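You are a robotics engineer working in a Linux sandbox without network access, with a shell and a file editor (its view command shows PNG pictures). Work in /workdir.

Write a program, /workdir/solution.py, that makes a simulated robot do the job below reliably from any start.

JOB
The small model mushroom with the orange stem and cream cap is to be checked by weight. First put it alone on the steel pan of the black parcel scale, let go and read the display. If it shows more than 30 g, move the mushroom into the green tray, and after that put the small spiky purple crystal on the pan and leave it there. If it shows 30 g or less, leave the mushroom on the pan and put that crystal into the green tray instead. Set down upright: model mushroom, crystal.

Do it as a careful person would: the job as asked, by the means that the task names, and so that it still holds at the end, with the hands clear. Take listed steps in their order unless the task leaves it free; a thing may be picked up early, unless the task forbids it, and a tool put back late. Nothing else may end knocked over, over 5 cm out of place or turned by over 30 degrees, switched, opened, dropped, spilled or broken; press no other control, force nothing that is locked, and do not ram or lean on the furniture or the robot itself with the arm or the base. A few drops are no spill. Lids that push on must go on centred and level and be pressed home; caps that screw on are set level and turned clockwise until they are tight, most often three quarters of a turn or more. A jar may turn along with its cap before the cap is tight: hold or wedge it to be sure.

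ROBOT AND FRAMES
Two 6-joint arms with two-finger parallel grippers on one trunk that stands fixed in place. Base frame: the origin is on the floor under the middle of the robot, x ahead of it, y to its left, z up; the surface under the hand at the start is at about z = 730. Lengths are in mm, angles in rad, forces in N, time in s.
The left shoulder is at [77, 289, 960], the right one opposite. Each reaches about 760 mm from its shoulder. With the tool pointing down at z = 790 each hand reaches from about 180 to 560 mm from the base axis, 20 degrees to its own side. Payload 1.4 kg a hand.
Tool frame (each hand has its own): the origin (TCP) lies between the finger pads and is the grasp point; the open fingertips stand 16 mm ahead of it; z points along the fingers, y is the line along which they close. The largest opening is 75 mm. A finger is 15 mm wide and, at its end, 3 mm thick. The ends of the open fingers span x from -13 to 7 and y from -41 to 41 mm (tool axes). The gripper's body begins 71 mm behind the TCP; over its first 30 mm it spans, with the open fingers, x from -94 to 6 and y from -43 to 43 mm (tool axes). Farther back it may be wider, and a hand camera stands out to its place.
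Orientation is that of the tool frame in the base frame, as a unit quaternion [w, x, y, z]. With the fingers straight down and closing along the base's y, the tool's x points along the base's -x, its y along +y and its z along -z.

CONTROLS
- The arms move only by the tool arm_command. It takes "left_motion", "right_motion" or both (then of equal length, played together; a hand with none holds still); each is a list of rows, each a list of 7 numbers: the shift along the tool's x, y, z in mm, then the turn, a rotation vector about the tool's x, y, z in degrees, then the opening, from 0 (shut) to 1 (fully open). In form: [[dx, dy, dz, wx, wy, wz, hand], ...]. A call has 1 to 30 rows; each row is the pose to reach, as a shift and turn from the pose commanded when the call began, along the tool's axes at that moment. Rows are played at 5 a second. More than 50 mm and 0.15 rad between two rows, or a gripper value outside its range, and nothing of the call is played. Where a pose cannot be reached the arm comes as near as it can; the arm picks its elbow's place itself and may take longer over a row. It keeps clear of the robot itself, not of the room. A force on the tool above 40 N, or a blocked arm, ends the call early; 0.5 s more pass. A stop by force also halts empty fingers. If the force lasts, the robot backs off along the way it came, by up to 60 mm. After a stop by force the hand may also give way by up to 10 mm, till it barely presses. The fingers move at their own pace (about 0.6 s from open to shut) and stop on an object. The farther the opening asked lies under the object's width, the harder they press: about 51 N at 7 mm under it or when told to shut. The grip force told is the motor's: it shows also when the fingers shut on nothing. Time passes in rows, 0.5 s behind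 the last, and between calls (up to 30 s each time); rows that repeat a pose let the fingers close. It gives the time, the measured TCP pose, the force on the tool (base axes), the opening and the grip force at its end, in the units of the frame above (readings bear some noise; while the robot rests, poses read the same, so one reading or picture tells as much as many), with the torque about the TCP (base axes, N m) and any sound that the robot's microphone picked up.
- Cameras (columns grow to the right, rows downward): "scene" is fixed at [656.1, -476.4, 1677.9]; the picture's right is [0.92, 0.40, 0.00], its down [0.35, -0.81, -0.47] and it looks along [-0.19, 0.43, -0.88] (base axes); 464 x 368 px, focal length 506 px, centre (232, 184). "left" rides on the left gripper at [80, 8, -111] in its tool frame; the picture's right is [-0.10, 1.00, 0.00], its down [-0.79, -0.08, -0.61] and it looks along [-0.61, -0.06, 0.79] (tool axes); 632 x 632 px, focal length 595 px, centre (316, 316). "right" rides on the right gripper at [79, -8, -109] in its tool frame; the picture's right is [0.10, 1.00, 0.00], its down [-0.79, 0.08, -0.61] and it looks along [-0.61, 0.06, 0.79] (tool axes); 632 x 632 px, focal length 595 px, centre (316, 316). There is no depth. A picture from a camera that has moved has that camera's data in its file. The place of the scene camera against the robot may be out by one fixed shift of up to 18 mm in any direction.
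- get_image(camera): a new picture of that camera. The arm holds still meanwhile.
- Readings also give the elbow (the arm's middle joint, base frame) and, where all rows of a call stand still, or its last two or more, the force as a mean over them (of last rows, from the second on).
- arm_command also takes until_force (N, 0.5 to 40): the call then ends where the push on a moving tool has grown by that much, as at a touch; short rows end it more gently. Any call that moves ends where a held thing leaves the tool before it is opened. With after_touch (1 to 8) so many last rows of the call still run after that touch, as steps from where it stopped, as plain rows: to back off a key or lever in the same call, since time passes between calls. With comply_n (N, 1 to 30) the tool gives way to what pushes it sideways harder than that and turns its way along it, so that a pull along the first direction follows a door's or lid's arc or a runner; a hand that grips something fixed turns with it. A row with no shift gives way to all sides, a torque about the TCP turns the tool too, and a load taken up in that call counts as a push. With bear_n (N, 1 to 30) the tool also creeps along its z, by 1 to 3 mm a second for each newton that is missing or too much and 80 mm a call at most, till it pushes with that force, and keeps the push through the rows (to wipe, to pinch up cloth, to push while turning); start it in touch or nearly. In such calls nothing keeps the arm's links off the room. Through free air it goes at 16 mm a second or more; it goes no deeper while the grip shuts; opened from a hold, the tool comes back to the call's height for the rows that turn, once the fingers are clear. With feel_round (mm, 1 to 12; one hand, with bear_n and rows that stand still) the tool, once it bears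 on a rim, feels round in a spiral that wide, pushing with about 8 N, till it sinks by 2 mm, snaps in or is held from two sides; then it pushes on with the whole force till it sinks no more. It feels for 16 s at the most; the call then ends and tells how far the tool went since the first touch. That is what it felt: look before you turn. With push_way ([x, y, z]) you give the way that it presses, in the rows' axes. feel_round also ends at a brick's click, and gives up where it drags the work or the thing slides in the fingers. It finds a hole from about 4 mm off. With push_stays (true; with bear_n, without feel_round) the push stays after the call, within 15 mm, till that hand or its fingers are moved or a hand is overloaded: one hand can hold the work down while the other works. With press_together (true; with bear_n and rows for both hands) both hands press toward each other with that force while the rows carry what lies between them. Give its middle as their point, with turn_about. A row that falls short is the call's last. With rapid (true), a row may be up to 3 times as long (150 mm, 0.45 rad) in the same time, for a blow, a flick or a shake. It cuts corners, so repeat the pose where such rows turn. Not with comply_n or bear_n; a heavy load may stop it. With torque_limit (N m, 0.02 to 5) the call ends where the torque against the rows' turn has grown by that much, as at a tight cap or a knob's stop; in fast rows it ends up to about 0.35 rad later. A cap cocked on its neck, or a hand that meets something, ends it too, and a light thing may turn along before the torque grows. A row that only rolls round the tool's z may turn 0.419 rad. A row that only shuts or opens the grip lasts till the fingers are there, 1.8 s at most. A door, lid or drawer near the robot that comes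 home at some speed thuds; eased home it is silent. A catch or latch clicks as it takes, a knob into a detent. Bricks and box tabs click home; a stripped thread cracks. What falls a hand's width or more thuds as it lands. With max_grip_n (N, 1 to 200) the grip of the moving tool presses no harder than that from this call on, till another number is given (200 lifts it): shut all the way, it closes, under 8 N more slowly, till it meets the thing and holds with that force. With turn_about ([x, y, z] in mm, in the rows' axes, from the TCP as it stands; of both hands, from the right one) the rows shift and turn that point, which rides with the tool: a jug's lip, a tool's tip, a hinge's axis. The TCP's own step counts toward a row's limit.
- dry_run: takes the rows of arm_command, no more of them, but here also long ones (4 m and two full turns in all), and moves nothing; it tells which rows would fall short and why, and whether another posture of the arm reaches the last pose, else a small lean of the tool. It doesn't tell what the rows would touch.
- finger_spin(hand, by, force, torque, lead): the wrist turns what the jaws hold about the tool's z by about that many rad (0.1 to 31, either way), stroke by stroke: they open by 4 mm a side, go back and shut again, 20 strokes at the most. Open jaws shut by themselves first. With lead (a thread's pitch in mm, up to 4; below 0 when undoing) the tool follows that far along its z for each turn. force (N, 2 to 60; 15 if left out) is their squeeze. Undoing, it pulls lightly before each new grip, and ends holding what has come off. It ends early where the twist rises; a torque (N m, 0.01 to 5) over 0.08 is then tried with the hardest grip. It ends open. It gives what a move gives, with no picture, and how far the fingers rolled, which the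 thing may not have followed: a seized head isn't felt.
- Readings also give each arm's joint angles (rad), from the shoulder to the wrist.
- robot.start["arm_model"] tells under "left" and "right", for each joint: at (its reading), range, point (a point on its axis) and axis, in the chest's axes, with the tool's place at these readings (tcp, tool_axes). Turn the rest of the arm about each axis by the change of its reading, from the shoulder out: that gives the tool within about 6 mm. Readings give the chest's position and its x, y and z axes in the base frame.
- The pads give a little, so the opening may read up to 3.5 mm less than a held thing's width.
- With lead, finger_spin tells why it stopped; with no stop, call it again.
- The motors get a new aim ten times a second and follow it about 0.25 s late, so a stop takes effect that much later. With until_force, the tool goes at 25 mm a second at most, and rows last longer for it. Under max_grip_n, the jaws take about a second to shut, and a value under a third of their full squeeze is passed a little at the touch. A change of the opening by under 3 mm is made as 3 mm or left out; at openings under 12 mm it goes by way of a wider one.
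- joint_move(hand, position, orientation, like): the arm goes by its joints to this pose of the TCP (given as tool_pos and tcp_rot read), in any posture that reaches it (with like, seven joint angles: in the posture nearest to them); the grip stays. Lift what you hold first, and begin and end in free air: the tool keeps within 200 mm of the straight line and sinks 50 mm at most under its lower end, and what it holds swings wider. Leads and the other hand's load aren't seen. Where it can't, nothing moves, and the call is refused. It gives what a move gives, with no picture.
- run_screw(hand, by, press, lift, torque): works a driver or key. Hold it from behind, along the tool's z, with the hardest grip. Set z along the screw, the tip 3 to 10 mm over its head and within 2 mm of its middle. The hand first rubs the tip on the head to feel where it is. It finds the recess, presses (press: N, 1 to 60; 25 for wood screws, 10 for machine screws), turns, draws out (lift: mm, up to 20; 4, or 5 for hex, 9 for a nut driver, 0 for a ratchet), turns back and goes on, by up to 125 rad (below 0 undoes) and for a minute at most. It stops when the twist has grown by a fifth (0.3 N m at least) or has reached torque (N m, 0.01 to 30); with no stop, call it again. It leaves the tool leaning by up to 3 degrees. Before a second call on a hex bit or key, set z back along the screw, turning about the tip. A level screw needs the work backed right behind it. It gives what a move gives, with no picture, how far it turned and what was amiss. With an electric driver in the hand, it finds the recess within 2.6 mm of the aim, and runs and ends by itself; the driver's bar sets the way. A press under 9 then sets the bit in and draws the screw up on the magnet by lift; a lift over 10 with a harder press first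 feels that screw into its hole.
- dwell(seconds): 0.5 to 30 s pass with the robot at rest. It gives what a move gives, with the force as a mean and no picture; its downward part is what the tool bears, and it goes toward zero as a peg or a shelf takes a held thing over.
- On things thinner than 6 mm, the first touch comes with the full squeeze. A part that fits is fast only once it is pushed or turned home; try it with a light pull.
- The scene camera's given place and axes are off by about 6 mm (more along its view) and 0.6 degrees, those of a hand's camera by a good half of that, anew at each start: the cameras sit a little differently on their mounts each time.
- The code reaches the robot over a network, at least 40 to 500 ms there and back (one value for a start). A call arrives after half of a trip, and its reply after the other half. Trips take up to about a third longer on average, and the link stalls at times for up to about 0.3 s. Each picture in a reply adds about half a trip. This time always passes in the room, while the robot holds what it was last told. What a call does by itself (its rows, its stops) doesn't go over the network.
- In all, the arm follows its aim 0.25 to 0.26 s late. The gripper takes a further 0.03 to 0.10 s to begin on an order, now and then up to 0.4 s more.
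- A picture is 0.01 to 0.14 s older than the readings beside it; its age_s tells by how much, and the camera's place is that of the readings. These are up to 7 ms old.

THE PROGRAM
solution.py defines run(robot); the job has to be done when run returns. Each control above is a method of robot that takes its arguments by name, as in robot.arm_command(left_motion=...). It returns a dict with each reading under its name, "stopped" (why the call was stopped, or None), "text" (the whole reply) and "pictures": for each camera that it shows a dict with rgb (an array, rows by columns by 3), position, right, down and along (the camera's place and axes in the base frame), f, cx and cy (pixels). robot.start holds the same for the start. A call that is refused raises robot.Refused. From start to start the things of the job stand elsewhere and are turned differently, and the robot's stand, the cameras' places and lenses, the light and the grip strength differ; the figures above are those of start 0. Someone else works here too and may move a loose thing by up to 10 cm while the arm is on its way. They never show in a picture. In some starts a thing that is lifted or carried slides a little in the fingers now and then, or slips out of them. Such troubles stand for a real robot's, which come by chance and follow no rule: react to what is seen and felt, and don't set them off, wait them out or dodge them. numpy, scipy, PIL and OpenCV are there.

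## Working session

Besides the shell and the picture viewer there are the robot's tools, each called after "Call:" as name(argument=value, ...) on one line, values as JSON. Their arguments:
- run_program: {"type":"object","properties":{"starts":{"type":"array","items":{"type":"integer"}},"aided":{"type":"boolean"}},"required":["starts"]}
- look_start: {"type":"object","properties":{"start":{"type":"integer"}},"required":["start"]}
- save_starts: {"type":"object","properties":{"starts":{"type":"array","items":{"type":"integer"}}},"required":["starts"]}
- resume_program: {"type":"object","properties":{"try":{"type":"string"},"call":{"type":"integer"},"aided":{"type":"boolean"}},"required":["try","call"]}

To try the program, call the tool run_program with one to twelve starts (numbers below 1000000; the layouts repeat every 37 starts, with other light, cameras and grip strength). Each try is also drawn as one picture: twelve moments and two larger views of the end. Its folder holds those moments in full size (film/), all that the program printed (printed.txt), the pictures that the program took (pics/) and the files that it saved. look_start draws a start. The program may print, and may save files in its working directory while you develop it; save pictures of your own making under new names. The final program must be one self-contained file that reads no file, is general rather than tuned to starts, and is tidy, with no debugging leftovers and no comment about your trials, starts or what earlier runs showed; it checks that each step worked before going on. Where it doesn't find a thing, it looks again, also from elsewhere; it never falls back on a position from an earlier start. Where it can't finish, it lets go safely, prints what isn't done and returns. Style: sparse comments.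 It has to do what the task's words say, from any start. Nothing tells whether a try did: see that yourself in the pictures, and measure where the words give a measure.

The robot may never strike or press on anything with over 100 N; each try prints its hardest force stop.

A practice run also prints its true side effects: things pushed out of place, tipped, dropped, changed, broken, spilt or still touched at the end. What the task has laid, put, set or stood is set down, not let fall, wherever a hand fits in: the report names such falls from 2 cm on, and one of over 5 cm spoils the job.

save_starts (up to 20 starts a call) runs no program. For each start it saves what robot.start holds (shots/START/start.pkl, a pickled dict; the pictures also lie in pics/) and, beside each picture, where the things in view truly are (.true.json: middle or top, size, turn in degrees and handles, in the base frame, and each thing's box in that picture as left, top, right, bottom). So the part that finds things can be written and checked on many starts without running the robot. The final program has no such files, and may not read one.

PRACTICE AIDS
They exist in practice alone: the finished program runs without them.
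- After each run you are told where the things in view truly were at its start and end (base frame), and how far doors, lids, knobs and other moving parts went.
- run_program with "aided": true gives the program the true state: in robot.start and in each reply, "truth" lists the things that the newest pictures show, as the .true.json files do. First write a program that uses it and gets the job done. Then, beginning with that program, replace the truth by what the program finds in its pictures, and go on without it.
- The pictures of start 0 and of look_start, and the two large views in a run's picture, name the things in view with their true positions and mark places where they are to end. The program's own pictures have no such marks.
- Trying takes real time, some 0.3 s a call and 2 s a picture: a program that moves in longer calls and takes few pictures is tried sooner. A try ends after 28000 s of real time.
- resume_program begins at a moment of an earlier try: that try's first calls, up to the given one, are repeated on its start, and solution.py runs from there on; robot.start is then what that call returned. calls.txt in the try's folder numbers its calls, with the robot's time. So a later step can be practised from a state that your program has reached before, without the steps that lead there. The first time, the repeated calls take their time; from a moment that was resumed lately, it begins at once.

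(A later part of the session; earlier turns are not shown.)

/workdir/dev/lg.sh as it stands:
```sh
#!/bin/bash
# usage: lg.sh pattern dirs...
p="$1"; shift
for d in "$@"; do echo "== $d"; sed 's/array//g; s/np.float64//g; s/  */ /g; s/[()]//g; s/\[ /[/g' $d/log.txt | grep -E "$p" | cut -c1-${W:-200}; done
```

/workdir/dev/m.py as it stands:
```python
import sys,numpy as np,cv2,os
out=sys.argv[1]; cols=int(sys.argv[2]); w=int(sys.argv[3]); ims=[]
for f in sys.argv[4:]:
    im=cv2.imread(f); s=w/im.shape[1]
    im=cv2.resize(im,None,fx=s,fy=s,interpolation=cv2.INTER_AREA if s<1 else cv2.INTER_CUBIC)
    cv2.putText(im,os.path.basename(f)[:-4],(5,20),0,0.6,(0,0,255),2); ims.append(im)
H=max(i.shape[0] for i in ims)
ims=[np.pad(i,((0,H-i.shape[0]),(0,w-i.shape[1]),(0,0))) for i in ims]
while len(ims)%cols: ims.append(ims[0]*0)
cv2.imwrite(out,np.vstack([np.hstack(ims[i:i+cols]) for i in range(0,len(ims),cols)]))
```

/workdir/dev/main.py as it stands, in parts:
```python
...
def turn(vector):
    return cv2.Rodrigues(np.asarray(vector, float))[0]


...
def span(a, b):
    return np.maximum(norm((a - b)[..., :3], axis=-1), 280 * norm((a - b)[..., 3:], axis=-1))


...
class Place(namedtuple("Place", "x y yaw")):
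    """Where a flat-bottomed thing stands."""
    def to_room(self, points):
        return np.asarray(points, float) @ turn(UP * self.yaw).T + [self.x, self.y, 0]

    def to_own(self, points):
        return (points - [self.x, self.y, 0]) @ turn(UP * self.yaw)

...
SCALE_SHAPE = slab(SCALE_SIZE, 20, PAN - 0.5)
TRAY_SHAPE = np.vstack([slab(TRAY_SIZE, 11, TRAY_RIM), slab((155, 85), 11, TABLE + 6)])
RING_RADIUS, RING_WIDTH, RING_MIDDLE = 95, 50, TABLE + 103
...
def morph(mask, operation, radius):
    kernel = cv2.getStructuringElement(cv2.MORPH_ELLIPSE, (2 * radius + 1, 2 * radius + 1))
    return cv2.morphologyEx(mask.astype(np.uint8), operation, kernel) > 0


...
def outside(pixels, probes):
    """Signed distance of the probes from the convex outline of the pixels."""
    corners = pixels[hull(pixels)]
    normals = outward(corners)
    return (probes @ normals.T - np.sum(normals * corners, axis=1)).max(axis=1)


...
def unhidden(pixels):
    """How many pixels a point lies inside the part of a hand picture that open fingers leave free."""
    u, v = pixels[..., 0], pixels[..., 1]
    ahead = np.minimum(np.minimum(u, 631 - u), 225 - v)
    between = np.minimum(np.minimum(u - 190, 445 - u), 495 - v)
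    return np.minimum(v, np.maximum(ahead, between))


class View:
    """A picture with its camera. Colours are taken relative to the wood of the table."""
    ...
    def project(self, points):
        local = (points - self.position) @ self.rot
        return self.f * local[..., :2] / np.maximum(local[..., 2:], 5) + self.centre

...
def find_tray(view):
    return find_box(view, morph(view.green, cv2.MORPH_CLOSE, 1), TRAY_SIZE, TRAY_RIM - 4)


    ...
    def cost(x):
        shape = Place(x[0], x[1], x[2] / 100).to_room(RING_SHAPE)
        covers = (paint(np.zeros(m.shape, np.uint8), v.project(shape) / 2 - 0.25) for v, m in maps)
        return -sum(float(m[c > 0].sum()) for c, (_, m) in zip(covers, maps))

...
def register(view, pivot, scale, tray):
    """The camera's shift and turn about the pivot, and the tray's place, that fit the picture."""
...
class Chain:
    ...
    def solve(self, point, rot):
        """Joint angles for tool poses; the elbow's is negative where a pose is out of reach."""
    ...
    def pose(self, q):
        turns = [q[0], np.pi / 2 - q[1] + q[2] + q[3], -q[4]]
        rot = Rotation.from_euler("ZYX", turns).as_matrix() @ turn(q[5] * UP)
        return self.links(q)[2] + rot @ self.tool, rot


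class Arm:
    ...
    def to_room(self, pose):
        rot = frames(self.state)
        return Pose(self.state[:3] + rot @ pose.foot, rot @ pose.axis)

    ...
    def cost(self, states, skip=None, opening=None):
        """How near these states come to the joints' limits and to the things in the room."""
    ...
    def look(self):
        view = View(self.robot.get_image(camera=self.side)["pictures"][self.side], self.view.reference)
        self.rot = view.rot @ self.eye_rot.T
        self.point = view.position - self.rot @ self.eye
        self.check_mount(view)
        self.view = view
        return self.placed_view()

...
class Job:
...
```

View /workdir/view/a.png

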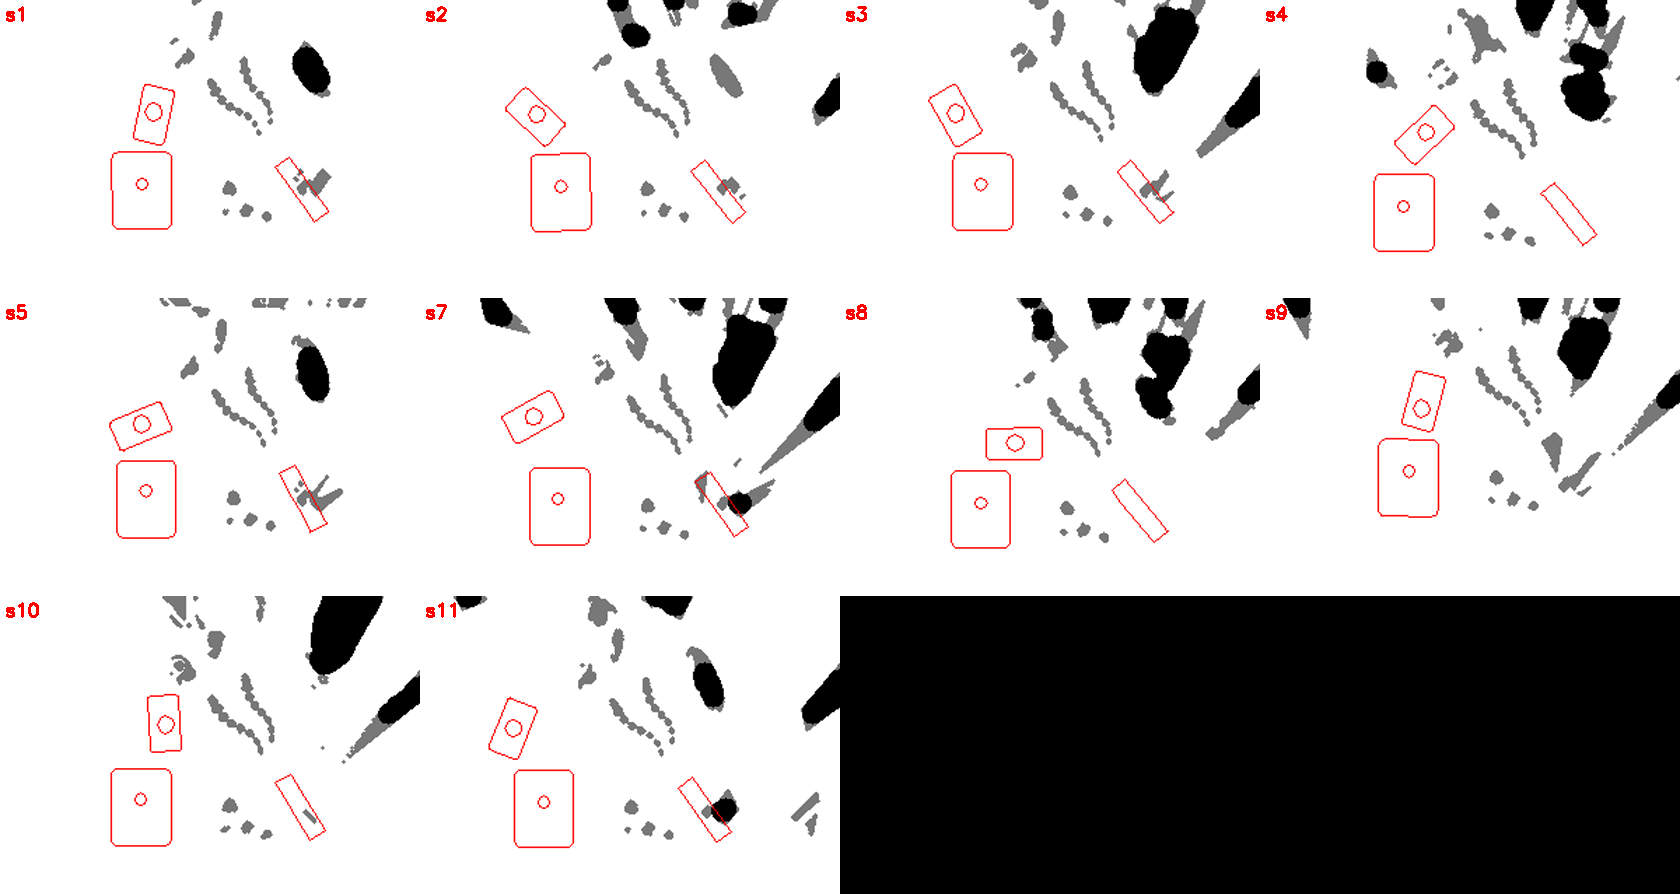

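```bash
cd /workdir && ls runs/009_start9/pics | grep png | tr '\n' ' '; ls runs/009_start10/pics | grep png | tr '\n' ' '; ls runs/009_start10/film; cat runs/009_start10/pics/003_scene.json | head -c 600; W=260 dev/lg.sh 'calibrate' runs/009_start{1,5,9,10,2,3};  dev/lg.sh '#(3[1-9]|4[0-9]) ' runs/009_start10 | cut -c1-140
```

```text
000_left.png 000_right.png 000_scene.png 004_scene.png 006_right.png 009_right.png 011_right.png 014_right.png 016_right.png 019_right.png 021_right.png 024_right.png 026_right.png 030_left.png 033_left.png 035_left.png 038_left.png 040_left.png 043_left.png 045_scene.png 047_right.png 051_right.png 054_right.png 056_right.png 057_right.png 063_right.png 066_right.png 067_scene.png 069_right.png 081_right.png 085_left.png 088_left.png 090_scene.png 092_left.png 095_scene.png 097_left.png 101_left.png 103_left.png 107_left.png 108_left.png 113_left.png 115_left.png 116_scene.png 118_left.png 129_left.png 132_scene.png 134_left.png 137_left.png 140_left.png 142_left.png 143_left.png 147_left.png 150_left.png 152_left.png 153_scene.png 155_left.png 169_left.png 171_scene.png 172_scene.png 000_left.png 000_right.png 000_scene.png 004_scene.png 006_right.png 008_right.png 011_right.png 013_right.png 015_right.png 018_right.png 020_right.png 023_right.png 025_right.png 029_left.png 031_left.png 034_left.png 036_scene.png 039_right.png 042_right.png 044_right.png 049_right.png 050_right.png 056_right.png 059_right.png 060_scene.png 062_right.png 072_right.png 076_left.png 079_left.png 081_scene.png 082_scene.png 084_left.png 087_left.png 089_left.png 095_left.png 096_left.png 101_left.png 104_left.png 105_scene.png 107_left.png 118_left.png 121_scene.png 123_left.png 128_scene.png 130_right.png 132_right.png 134_right.png 137_right.png 140_right.png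 141_right.png 145_right.png 148_right.png 149_scene.png 151_right.png 162_right.png 164_scene.png 165_scene.png 00_0s.png
01_13s.png
02_36s.png
03_60s.png
04_74s.png
05_95s.png
06_104s.png
07_125s.png
08_143s.png
09_164s.png
10_186s.png
11_191s.png
== runs/009_start1
 24.0 #15 calibrate right [4.2 1.6 3.4] [-0.7 -1. 0.9] [671.5 63.8 2.9] eye [-6.2 1.9 2. ]
 52.0 #31 calibrate right [5. 1.1 3.3] [-0.7 -1. 0.9] [671.5 63.5 2.9] eye [-6.2 1.9 2. ]
 74.1 #44 calibrate left [-0.4 -1. 1.2] [-1.2 -0.2 1.8] [673.9 61.1 2.9] eye
== runs/009_start5
 21.5 #15 calibrate right [-26.3 8.7 9.8] [2. -2.8 5.9] [635.5 98.7 2. ] eye
 45.0 #31 calibrate right [-30.2 4. 10. ] [2. -2.9 5.9] [635.8 98.5 2. ] eye [-5.4 0.4 3.7]
 65.4 #44 calibrate left [-22.3 1.2 2.8] [2.9 1.4 0.3] [634.4 97.6 2. ] eye [-2.8 2.8 5.9]
== runs/009_start9
 24.6 #15 calibrate right [-28.3 -0.4 12.9] [5.6 -3.5 -2.1] [707.3 31.8 2.9] eye [2.2 -0.2 -2.2] [2.2 -0.2 -2.2]
 36.7 #21 calibrate right [-21.2 -19.5 15.8] [1.7 -5.2 -2.2] [708.3 33.1 2.9] eye [2.2 -0.2 -2.2] [2.2 -0.2 -2.2] [2.2 -0.2 -2.2] [2.3 -0.3 -2.4]
 59.8 #34 calibrate left [-15.7 -5.8 3.5] [2.9 0.9 -0.8] [707. 31.4 2.9] eye [-2.7 3.7 6. ]
== runs/009_start10
 20.4 #15 calibrate right [-7.8 7. 12.9] [2.1 -5.4 3.1] [638.3 32.8 0.1] eye [-0.6 -0.7 3. ] [-0.6 -0.7 3. ]
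 31.6 #21 calibrate right [-5.8 5.1 12.5] [2.3 -5.2 2.9] [638.6 33.6 0. ] eye [-0.6 -0.7 3. ] [-0.6 -0.7 3. ] [-0.6 -0.7 3. ]
 43.2 #28 calibrate left [-5. 7.7 9.1] [1.3 -4.9 -3.9] [637.5 30. 0. ] eye [2.8 3.2 -1.1] [2.7 3.1 -0.9]
== runs/009_start2
 12.5 #7 calibrate right [0.3 -0.1 4.8] [1.2 0.9 1.4] [668.9 173.5 0.8] eye [-4.3 -1.7 3.1] [-4.3 -1.7 3.1] [-4.2 -1.7 2.9]
 23.9 #13 calibrate right [-0.2 0.6 5. ] [1.2 1. 1.6] [669.6 172.9 0.8] eye [-4.3 -1.7 3.1] [-4.3 -1.7 3.1] [-4.2 -1.7 2.9] [-4.4 -1.7 3.3] [-4.3 -1.6 3.1]
 38.1 #22 calibrate left [-6.6 11.9 0.9] [1.9 2. 2.8] [668.1 170.4 0.8] eye [-1.9 0.3 6.5] [-2. 0.4 6.4]
== runs/009_start3
 11.4 #7 calibrate right [-1.3 -9. 3.5] [-0.8 1.6 -0. ] [670.7 171. 0.5] eye [-1.9 0.7 -1.8] [-2.1 0.7 -1.6] [-1.9 0.7 -1.8]
 21.5 #13 calibrate right [-1.6 -9. 2.9] [-0.7 1.7 -0. ] [670.6 170.9 0.5] eye [-1.9 0.7 -1.8] [-2.1 0.7 -1.6] [-1.9 0.7 -1.8] [-1.9 0.8 -1.5] [-2. 0.7 -1.6]
 38.4 #26 calibrate left [-3.7 4.7 5.5] [-1.9 0.3 0.6] [671.9 169.8 0.5] eye [0.2 0.9 7.9] [0.2 0.9 7.9]
== runs/009_start10
 54.1 #31 follow r to [527.3 -315.8 821. 64.1 0. 15. ] err [-0.4 0. 2.9 -0.2 0.2 -0.1] lead [-0.2 -2.1 -5.1] w 75.0
 54.1 #32 measure mushroom [535.3, -283.6, 736.7], [0., 0.] exp [541.4 -286.7 730. ] true [542.0, -294.0, 761.0], 0
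 55.5 #33 follow r to [521.2 -312.6 827.7 64.1 0. 15. ] err [0.6 -0.1 -6. -0.3 0.3 -0.2] lead [-1. -0.5 5. ] w 75.0
 56.4 #34 follow r to [521.2 -312.6 827.7 64.1 0. 15. ] err [0.2 0.3 -1.1 0. 0. 0.1] lead [-1.1 0.5 5.9] w 75.0
 56.4 #35 measure mushroom [536.3, -281.3, 736.4], [0., 0.] exp [535.3 -283.6 736.7] true [542.0, -294.0, 761.0], 0
 58.5 #36 follow r to [536.3 -281.3 787.4 64.1 0. 15. ] err [-1.5 -2.1 0.4 -0.1 0.1 -0.3] lead [0.7 0.8 -4. ] w 75.0
 58.5 #37 measure mushroom [534.5, -283. , 737.3], [0., 0.] exp [536.3 -281.3 736.4] true [542.0, -294.0, 761.0], 0
 59.6 #38 follow r to [534.5 -283. 782.3 64.1 0. 15. ] err [-3.8 -0.3 -4.6 0.3 0.4 -0.2] lead [-0.9 1.8 -3.3] w 75.0
 60.4 #39 follow r to [534.5 -283. 782.3 64.1 0. 15. ] err [-1.5 0. -1.4 0.2 0.2 -0.4] lead [-0.3 1. -3.4] w 75.0
 61.2 #40 follow r to [534.5 -283. 782.3 64.1 0. 15. ] err [-0.3 0.2 -1. -0.2 -0.1 -0. ] lead [5.2 0.1 10.1] w 75.0
 61.2 #41 measure mushroom [535.3, -283.3, 737.3], [0., 0.] exp [534.5 -283. 737.3] true [542.0, -294.0, 761.0], 0
 64.4 #43 grip 0 48.1 [537.1 -282.2 779.1]
 65.8 #44 follow r to [537.1 -282.2 821.1 63.9 -0.8 15.4] err [-2.6 -1.2 -6.7 -0.1 0.4 -0.2] lead [6.2 0.8 12. ] w 48.1
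 66.6 #45 follow r to [537.1 -282.2 821.1 63.9 -0.8 15.4] err [3. 0.3 4.1 -0.1 -0.5 0.2] lead [2.7 1.2 7.7] w 48.1
 67.4 #46 follow r to [537.1 -282.2 821.1 63.9 -0.8 15.4] err [1.3 0.7 1.2 -0. -0.1 0.4] lead [-0.3 0.4 2.1] w 48.1
 67.4 #47 check_hold grip in tool [4.5 0.9 0.3] axis [-0.2 -0. ] foot [535.7 -284.9 774.2] true [544.0, -293.0, 802.0], 0
 67.4 #47 pick ok
 67.4 #47 route [526.6 -161.4 837.5 86.1 -0.8 17.8] [356.4 -50.9 829.4 43.5 -0.8 19.3] cost [7.5 2.2 0.4]
 73.7 #48 follow r to [394.3 73.9 818.5 48.3 -0.7 15.5] err [-2.3 -3.9 3. 0.1 -0.2 -0. ] lead [1.5 3.9 -5.6] w 48.1
 73.7 #49 check_hold grip in tool [4.7 0.8 0.1] axis [-0.3 0.3] foot [388.9 67.1 775.4] true [390.0, 68.0, 803.0], 3cat: runs/009_start10/pics/003_scene.json: No such file or directory
```

```bash
cd /workdir && P=runs/009_start9/pics; Q=runs/009_start10; python3 dev/m.py view/a.png 4 460 $P/{004_scene,006_right,019_right,021_right,024_right,026_right,030_left}.png $Q/pics/{004_scene,020_right,023_right}.png $Q/film/03_60s.png runs/009_start10/pics/060_scene.png
```

```text
(no output)
```

View /workdir/view/a.png

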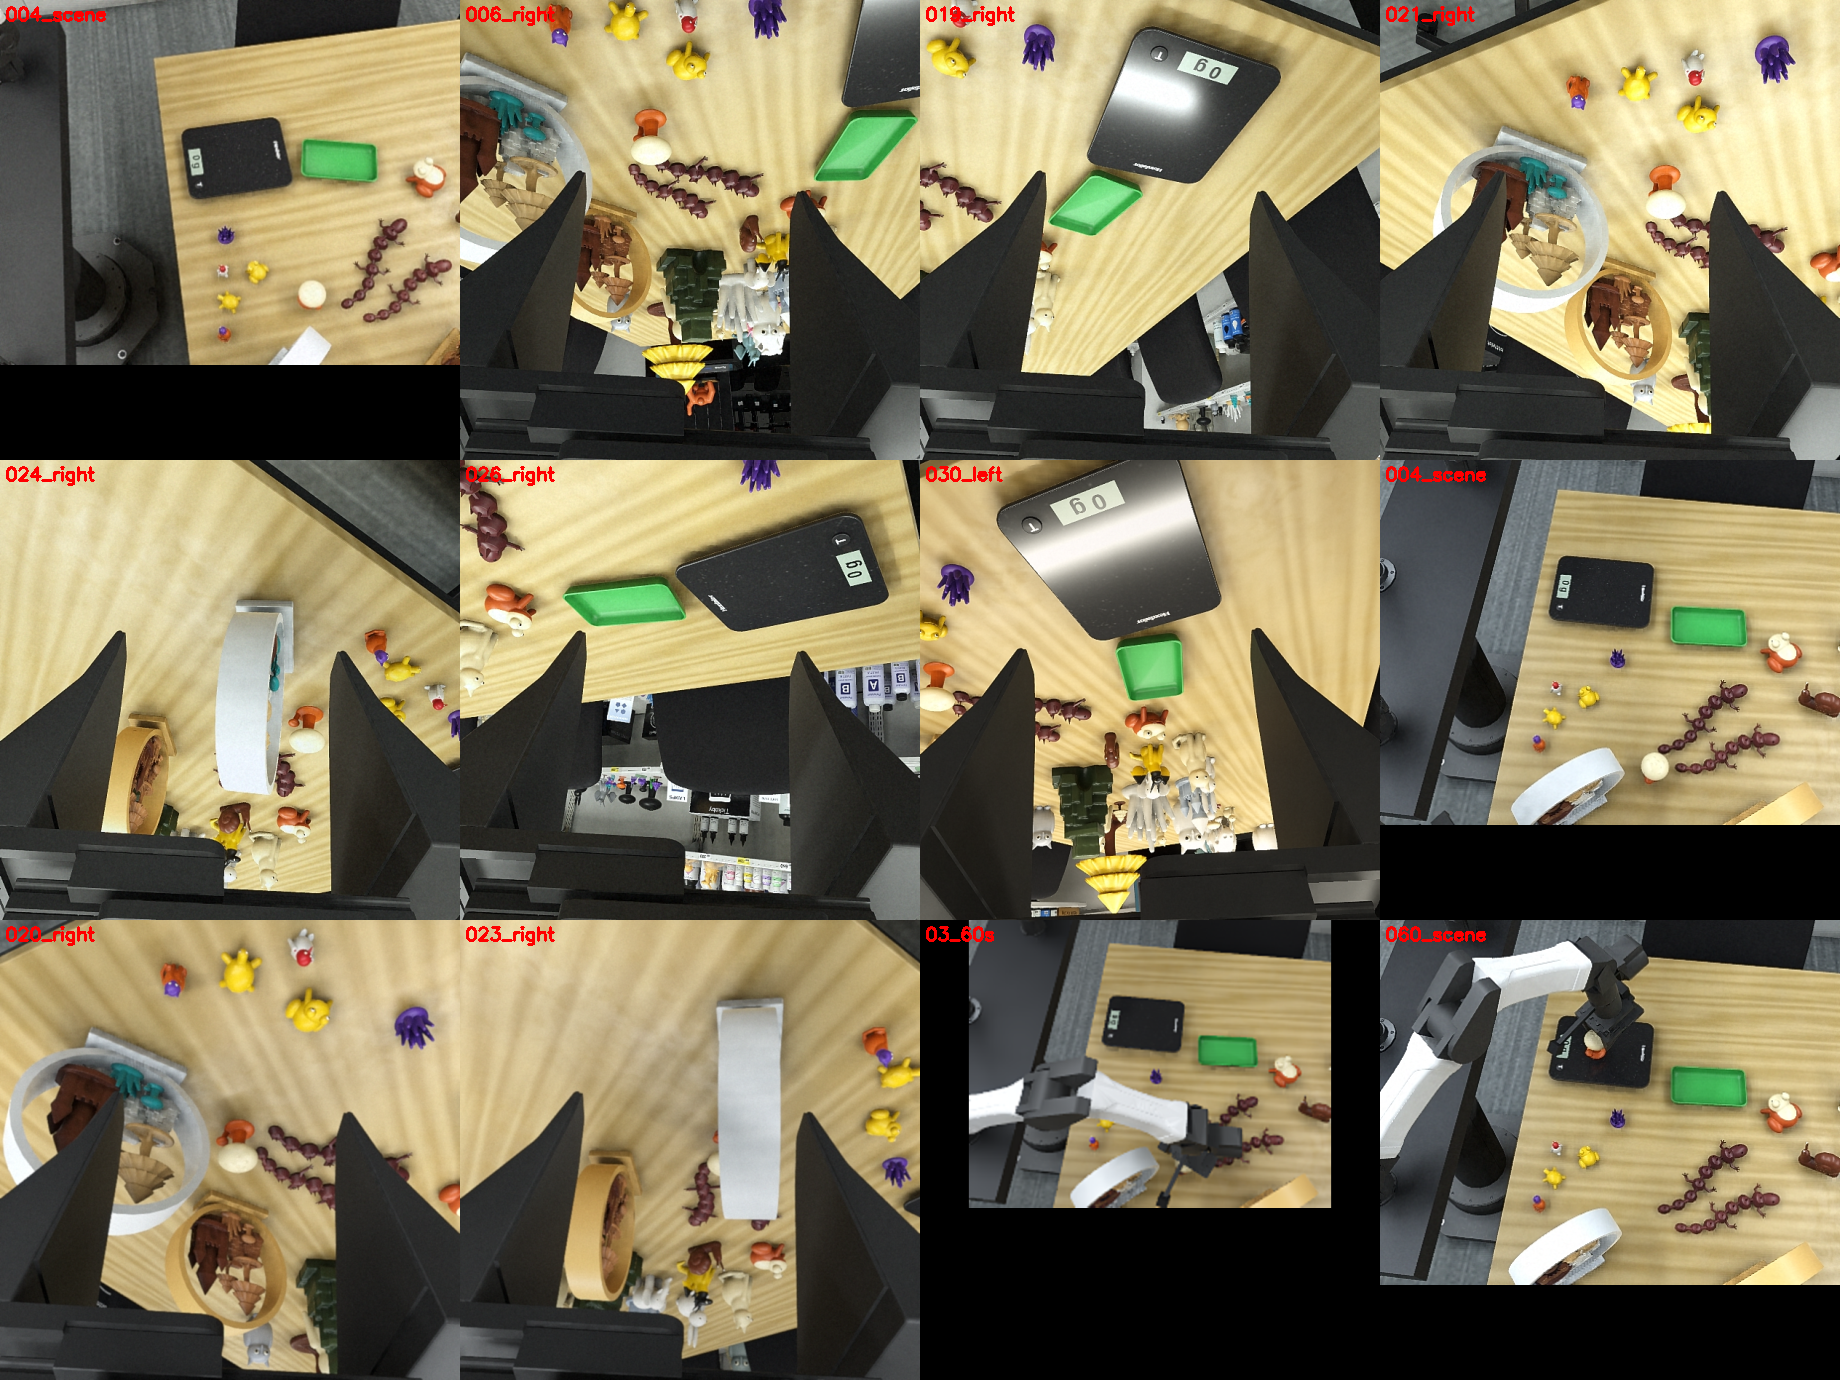

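```bash
cd /workdir && ls runs/009_start9/pics | head -12; cat > dev/e6.py <<'E'
# collect 6-dof observations of the hand error against truth
import sys,pickle,glob,json,time,os; sys.path.insert(0,'dev')
from main import *
import main
np.set_printoptions(precision=1,suppress=True,linewidth=170)
def load(f):
    pic=json.load(open(f[:-4]+'.json')); pic['rgb']=cv2.imread(f)[...,::-1]; return pic
def border(view,mask):
    edge = mask & ~morph(mask, cv2.MORPH_ERODE, 1) & morph(view.wood, cv2.MORPH_DILATE, 4)
    pixels = np.argwhere(edge)[::2, ::-1].astype(float)
    return pixels[unhidden(pixels) > 2]
if __name__=='__main__':
 for d in sys.argv[1:]:
    s=int(d.split('start')[1]); out=[]
    class R:
        start=pickle.load(open(f'shots/{s}/start.pkl','rb'))
        def get_image(camera): return {'pictures':{camera:R.pic}}
    j=Job(R); arms={a.side:a for a in j.arms}
    fs=[f for f in sorted(glob.glob(d+'/pics/*.png')) if 'scene' not in f]
    T={t['name']:t for t in json.load(open(f'shots/{s}/pics/000_scene.true.json'))['things'][::-1]}
    sc=Place(*T['parcel scale']['centre'][:2],0.); tr=Place(*T['finished parts tray']['centre'][:2],np.radians(T['finished parts tray']['yaw']))
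    for f in fs: R.pic=load(f); arms[f[:-4].split('_')[-1]].look()
    for f in fs:
        a=arms[f[:-4].split('_')[-1]]; R.pic=load(f); v=a.look()
        if np.mean(unhidden(v.project(sc.to_room(SCALE_SHAPE)))>0)<0.45: continue
        r=register(v,a.point,sc,tr)
        if r is None: continue
        p0,R0=v.position,v.rot; B=[border(v,morph(v.grey,cv2.MORPH_OPEN,3)),border(v,morph(v.green,cv2.MORPH_OPEN,2))]
        def miss(x,B):
            Q=turn(np.radians(x[3:])); v.position=a.point+Q@(p0-a.point)+x[:3]; v.rot=Q@R0
            return [outside(v.project(sh),b)+.5 for sh,b in zip((sc.to_room(SCALE_SHAPE),tr.to_room(TRAY_SHAPE)),B)]
        x=np.r_[r[0],Rotation.from_matrix(r[1]).as_rotvec(degrees=True)]
        for w in (6,2.5):
            C=[b[abs(m)<w] for b,m in zip(B,miss(x,B))]
            ls=least_squares(lambda x:np.r_[np.concatenate(miss(x,C)),x/30],x,loss='soft_l1'); x=ls.x
        out.append(dict(f=f,side=a.side,x=x,H=ls.jac.T@ls.jac,q=a.chain.solve(a.point,a.rot),chain=a.chain,n=[len(c) for c in C],rms=np.std(ls.fun),state=a.state))
    pickle.dump(out,open(d+'/obs.pkl','wb'))
E
(python3 dev/e6.py runs/009_start{1,2,3,4,5} &  python3 dev/e6.py runs/009_start{7,8,9,10,11}; wait)
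python3 - <<'E'
import sys,pickle; sys.path.insert(0,'/workdir/dev')
from main import *
np.set_printoptions(precision=1,suppress=True,linewidth=170)
for s in (9,5):
  for o in sorted(pickle.load(open(f'/workdir/runs/009_start{s}/obs.pkl','rb')),key=lambda o:o['side']):
    print(o['f'][-13:-4],o['x'],'sd',5*np.sqrt(np.diag(np.linalg.inv(o['H'])))[[1,3]],o['n'],'%.1f'%o['rms'],np.degrees(o['q']).round().astype(int))
E
```

```text
000_left.json
000_left.png
000_right.json
000_right.png
000_scene.json
000_scene.png
004_scene.json
004_scene.png
006_right.json
006_right.png
009_right.json
009_right.png
/000_left [ 1.3  1.5 24.2  3.9  3.  -0.6] sd [3.7 0.6] [318, 57] 0.5 [-31  75  81  84   0 -31]
/030_left [-1.5  7.5  4.4  3.7  0.7 -0.1] sd [2.8 0.5] [328, 147] 0.6 [-35 102  96  72   9 -19]
/033_left [-1.1  5.7  5.1  3.8  0.7 -0.1] sd [3.6 0.7] [281, 66] 0.5 [-38 100  94  76  16 -37]
/035_left [-1.2  9.   3.9  3.6  0.7 -0. ] sd [2.8 0.5] [322, 61] 0.6 [-34 103  97  71   2  -5]
/038_left [ 8.5  2.2 16.9  4.   2.7 -0. ] sd [4.6 0.8] [297, 40] 0.4 [-39  98  91  81  21 -53]
/040_left [-1.3  7.   5.4  3.7  0.7 -0.1] sd [3.1 0.6] [321, 151] 0.6 [-37 101  95  74  13 -28]
/043_left [-2.5  7.3  7.   3.1  1.4 -0.7] sd [2.7 0.6] [320, 142] 0.6 [-20 100  87  86  -2   5]
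/085_left [-0.1  7.4  4.7  3.8  0.7 -0.4] sd [2.6 1. ] [369, 4] 0.5 [-30  65  82  62  -2   2]
/097_left [-3.2  7.7 -5.6  2.6  1.5  0.9] sd [1.  0.4] [237, 44] 0.6 [-21  73 121 -11  -3  -1]
/101_left [-2.3  7.5 -6.   2.5  1.5  0.7] sd [1.  0.4] [247, 56] 0.7 [-21  74 121  -9  -2  -1]
014_right [-11.1   6.5  15.    5.2  -4.4  -1.8] sd [2.3 0.5] [287, 133] 0.8 [ 35 103  96  72  -8  16]
019_right [-13.5  11.2  14.    5.7  -3.2  -1.7] sd [2.8 0.6] [335, 103] 0.6 [49 83 70 88 -9 30]
026_right [-4.8 -5.9 14.3  1.9 -4.8 -1.8] sd [2.8 0.4] [308, 164] 0.5 [  9  85  82  73  19 -42]
081_right [-10.2   5.5  13.8   5.2  -3.4  -0.9] sd [1.3 0.8] [279, 33] 0.6 [39 47 72 30  4 -1]
/000_left [0.9 3.5 7.3 2.  2.7 0. ] sd [2.8 0.7] [514, 151] 0.5 [-23  67  70  87  -1 -23]
/043_left [-2.5 11.6  2.1  1.5  2.3 -0.2] sd [2.6 0.5] [291, 162] 0.7 [-36 102  96  72   9 -19]
/045_left [-2.1 10.9  0.2  1.6  2.1 -0.2] sd [3.2 0.6] [291, 151] 0.6 [-38 101  95  76  17 -38]
/047_left [-1.6 12.9  0.9  1.4  2.3 -0.1] sd [2.8 0.6] [289, 120] 0.8 [-34 103  97  71   3  -5]
/050_left [0.8 4.4 7.8 2.7 3.  0.2] sd [4.9 0.8] [247, 86] 0.7 [-39  97  91  81  21 -53]
/052_left [-2.9 14.7  3.8  1.6  2.4 -0.4] sd [4.6 0.6] [292, 185] 0.7 [-37 102  95  74  13 -28]
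/055_left [ 0.2 11.2  4.2  2.7  1.7 -0. ] sd [2.  0.4] [356, 136] 0.6 [-47  82  92  75   7 -56]
/110_left [-5.9  9.7 -5.8  1.5  2.   0.4] sd [0.6 0.5] [296, 91] 0.6 [-26  77 122   3  -4   1]
/114_left [-4.2  8.3 -6.9  1.2  2.2 -0.1] sd [1.  0.5] [278, 103] 0.6 [-26  78 119   7  -4   1]
014_right [-4.   7.7 19.1 -0.2 -3.4  6. ] sd [2.2 0.5] [235, 176] 0.5 [ 36 103  96  72  -8  17]
018_right [-8.3 15.3 15.1  1.7 -2.3  5.7] sd [3.  0.6] [306, 103] 0.5 [56 90 78 88 -9 32]
038_right [-6.5 13.4 13.4  1.9 -2.4  5.8] sd [2.6 0.6] [334, 183] 0.6 [50 85 74 90 -8 32]
098_right [-8.4  7.9 11.6 -0.7 -5.2  5.1] sd [1.  0.5] [293, 180] 0.6 [41 57 90 20  0  2]
```

```bash
cd /workdir && cat > dev/e7.py <<'E'
import sys,pickle,glob; sys.path.insert(0,'/workdir/dev')
from main import *
np.set_printoptions(precision=1,suppress=True,linewidth=190)
def jac(c,q):
    p,R=c.pose(q); J=[]
    for e in np.eye(6)*1e-5:
        p1,R1=c.pose(q+e); J.append(np.r_[(p1-p)*np.pi/180,Rotation.from_matrix(R1@R.T).as_rotvec()]/1e-5)
    return np.array(J).T,p,R
def blocks(o):
    J,p,R=jac(o['chain'],o['q']); T=np.zeros((6,6)); T[:3,:3]=R; T[3:,3:]=R
    com=R@[-30,0,-110]
    tq=np.array([-(J[2,i]*57.3+np.cross(J[3:,i],com)[2]) for i in range(6)])  # mm lever
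    return dict(ws=np.eye(6)[:,:3]*10,wr=np.eye(6)[:,3:]*3,j=J*3,ts=T[:,:3]*10,tr=T[:,3:]*3,g=J*tq/[1,500,400,100,100,100]*1.5,b=J*np.tanh(tq/8)*1.0,cam=T[:,3:]*.35)
O=[]
for d in sorted(glob.glob('runs/009*')):
    L=pickle.load(open(d+'/obs.pkl','rb'))
    for s in ('left','right'): O.append((d[-7:]+s[0],[o for o in L if o['side']==s and o['n'][1]>60]))
def fit(L,m):
    A=[];b=[]
    for o in L:
        W=np.linalg.cholesky(np.linalg.inv(25*np.linalg.inv(o['H'])+np.diag([1,1,1,.04,.04,.04]))).T
        B=blocks(o); A.append(W@np.hstack([B[k] for k in m])); b.append(W@o['x'])
    A=np.vstack(A); b=np.concatenate(b); x=np.linalg.solve(A.T@A+np.eye(A.shape[1]),A.T@b)
    return x,np.sum((A@x-b)**2)+x@x+np.linalg.slogdet(A.T@A+np.eye(A.shape[1]))[1]
if __name__=='__main__':
  for m in (['ws','wr'],['j','cam'],['ts','tr'],['j','ws'],['j','tr'],['j','ts','tr'],['j','ws','tr'],['ws','wr','ts','tr'],['j','g','cam'],['j','b','cam'],['j','g','b','cam'],['j','g','b','ts','tr'],['j','g','b','ws','cam']):
    e=[];tot=0
    for n,L in O:
        tot+=fit(L,m)[1]
        for i,o in enumerate(L):
            K=[k for k in L if span(k['state'],o['state'])>100]
            if len(K)<2: continue
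            B=blocks(o); e.append(o['x']-np.hstack([B[k] for k in m])@fit(K,m)[0])
    print(m,int(tot),np.sqrt(np.mean(np.square(e),0)),len(e))
  for n,L in O[:10]: print(n,len(L),fit(L,['j','g','b'])[0]*np.repeat([3,1.5,1],6))
E
python3 dev/e7.py
```

```text
['ws', 'wr'] 2608 [4.1 4.8 5.7 0.9 0.9 0.5] 87
['j', 'cam'] 1634 [4.7 5.2 6.4 0.6 0.6 0.3] 87
['ts', 'tr'] 4357 [5.  4.6 4.9 1.5 1.2 0.4] 87
['j', 'ws'] 1249 [4.4 4.3 4.6 0.5 0.5 0.3] 87
['j', 'tr'] 1654 [4.6 5.3 6.2 0.8 0.7 0.3] 87
['j', 'ts', 'tr'] 1362 [4.  4.7 4.6 0.7 0.6 0.3] 87
['j', 'ws', 'tr'] 1345 [4.4 4.4 4.4 0.6 0.6 0.3] 87
['ws', 'wr', 'ts', 'tr'] 1723 [4.1 5.4 5.1 1.1 0.8 0.5] 87
['j', 'g', 'cam'] 1462 [4.3 5.2 5.5 0.6 0.7 0.3] 87
['j', 'b', 'cam'] 1609 [4.8 5.7 6.3 0.6 0.6 0.3] 87
['j', 'g', 'b', 'cam'] 1463 [4.5 5.6 5.5 0.7 0.7 0.3] 87
['j', 'g', 'b', 'ts', 'tr'] 1427 [3.9 4.6 4.4 0.7 0.6 0.3] 87
['j', 'g', 'b', 'ws', 'cam'] 1288 [3.9 4.3 4.3 0.5 0.6 0.3] 87
_start1l 8 [ 0.1  1.4  0.6 -0.3 -0.9 -1.5  0.   1.8 -0.1 -0.2  0.1 -0.   0.  -0.2  0.1  0.2  0.2 -0.1]
_start1r 3 [-0.   1.9  1.4 -0.3 -0.3 -0.5 -0.   0.7  0.1 -0.2  0.1  0.  -0.  -0.2  0.2 -0.   0.5  0. ]
start10l 5 [-1.   3.9  1.8 -2.   1.1  3.6 -0.   1.8 -0.5  0.9 -0.3  0.1 -0.  -0.4  0.2 -0.  -0.2  0.8]
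start10r 3 [-0.3  3.5  1.8 -2.3  2.3 -3.   0.  -0.6  0.4  0.1  0.2 -0.   0.  -0.4  0.2 -0.3  0.8 -0.1]
start11l 6 [ 1.9 -2.5 -1.8  2.5  0.5  0.2  0.  -1.1  0.4  1.8 -0.5  0.   0.   0.3 -0.2  0.3 -0.3  0.1]
start11r 2 [-0.1  0.2 -1.1  1.9  0.8  3.4  0.  -0.  -0.2  0.1 -0.   0.   0.  -0.  -0.1  0.2 -0.   0. ]
_start2l 8 [ 0.   0.5 -0.6  1.8  2.2 -1.7 -0.   0.9 -0.1  0.6  0.2  0.1 -0.  -0.1 -0.1  0.   0.   0.3]
_start2r 2 [-1.2  0.6 -0.6  1.5  2.  -1.2 -0.  -0.1 -0.1  0.1  0.1 -0.  -0.  -0.1 -0.1  0.2  0.5 -0.1]
_start3l 7 [ 1.4  2.3  0.9  0.5 -2.2 -0.5  0.   2.  -0.4  0.7  0.3 -0.   0.  -0.3  0.1  0.   0.3 -0.1]
_start3r 5 [-1.3  1.1  0.3  1.7  0.8 -1.2 -0.   1.6 -0.6  0.6  0.1 -0.  -0.  -0.1  0.   0.2  0.5 -0.1]
```

```bash
cd /workdir && cat > dev/e8.py <<'E'
import sys,pickle,glob,json; sys.path.insert(0,'/workdir/dev')
from main import *
from e6 import load
np.set_printoptions(precision=0,suppress=True,linewidth=190)
class R: start=pickle.load(open('/workdir/shots/10/start.pkl','rb'))
j=Job(R); a=j.arms[1]; ring=Place(400,-365,np.radians(38)); a.shift=np.array([0,0,8.])
S={}
def risk(c,r,skip=None): S['c'],S['r']=c,r; return 0
j.room.risk=risk
def s(*x): return np.r_[x[:3],np.radians(x[3:])]+[6.7,-10.7,-7,0,0,0]
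P=[s(406.6,-172.4,1002,57.9,0,20.1),s(527.3,-315.8,824,64.1,0,15),s(521.8,-312.6,821.7,64.1,0,15),s(530.7,-283.3,777.7,64.1,0,15),s(537,-282,821,64,0,15),s(526.6,-161.4,837.5,86.1,-.8,17.8)]
for p,q in zip(P,P[1:]):
  for x in np.linspace(p,q,6)[1:]:
    a.cost(x); own=ring.to_own(S['c']); rad=np.hypot(own[:,0],own[:,2]-RING_MIDDLE)-95; f=abs(own[:,1])-25
    g=np.hypot(np.maximum(rad,0),np.maximum(f,0))-S['r']; o=np.argsort(g)[:3]; 
    if g.min()<15: print(x[:3],o,g[o],S['c'][o[0]])
ims=[]
for d,n,side in (('009_start10','060','right'),('009_start8',None,'right'),('009_start4',None,'right'),('009_start10','105','left'),('009_start5',None,'right'),('009_start9','116','left')):
    fs=sorted(glob.glob(f'runs/{d}/pics/*.png'))
    sc=[i for i,f in enumerate(fs) if 'scene' in f and (n is None and i>12 and side in fs[i-1] and side in fs[i-2] and side in fs[i-3] or n and n in f[-14:])][0]
    R.start=pickle.load(open(f'/workdir/shots/{d[9:]}/start.pkl','rb')); j=Job(R); j.room.risk=risk; a=j.arms[side=='right']
    R.get_image=lambda camera:{'pictures':{camera:load(fs[sc-1])}}; a.look(); v=View(load(fs[sc]))
    T={t['name']:t for t in json.load(open(f'shots/{d[9:]}/pics/000_scene.true.json'))['things']}
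    a.shift=np.r_[np.array(find_tray(View(R.start['pictures']['scene']))[:2])-T['finished parts tray']['centre'][:2],0]
    a.cost(a.state); im=cv2.resize(v.rgb,None,fx=2,fy=2,interpolation=2); im=np.uint8(255*(im/255)**.7)
    for c,r in zip(S['c'],S['r']): cv2.circle(im,tuple(np.int32(v.project(c)*2+1)),int(2*r*v.f/((c-v.position)@v.rot[:,2])),(255,0,0))
    u,w=np.int32(v.project(S['c'][10])*2); ims.append(cv2.warpAffine(im,np.float32([[1,0,300-u],[0,1,260-w]]),(600,520)))
cv2.imwrite('view/a.png',np.vstack([np.hstack(ims[:3]),np.hstack(ims[3:])])[...,::-1])
E
python3 dev/e8.py
```

```text
[ 510. -298.  853.] [12 11 13] [12. 15. 15.] [ 474. -276.  860.]
[ 534. -326.  817.] [13  2 12] [ 7.  9. 10.] [ 497. -303.  846.]
[ 533. -326.  817.] [13  2 12] [ 7.  9. 10.] [ 496. -303.  846.]
[ 532. -325.  816.] [13  2 12] [6. 8. 9.] [ 495. -302.  845.]
[ 531. -325.  816.] [13  2 12] [5. 7. 9.] [ 494. -301.  845.]
[ 530. -324.  815.] [13  2 12] [5. 7. 9.] [ 492. -301.  844.]
[ 528. -323.  815.] [13  2 12] [4. 6. 8.] [ 491. -300.  844.]
[ 530. -317.  806.] [ 2 13 14] [ 6.  9. 12.] [ 492. -309.  893.]
[ 532. -312.  797.] [ 2 13 14] [ 6. 14. 15.] [ 494. -303.  884.]
[ 534. -306.  788.] [ 2 14 13] [ 8. 19. 20.] [ 496. -297.  875.]
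[ 536. -300.  780.] [ 2 14 21] [10. 24. 24.] [ 498. -291.  866.]
[ 537. -294.  771.] [ 2 21 20] [13. 21. 24.] [ 499. -285.  857.]
```

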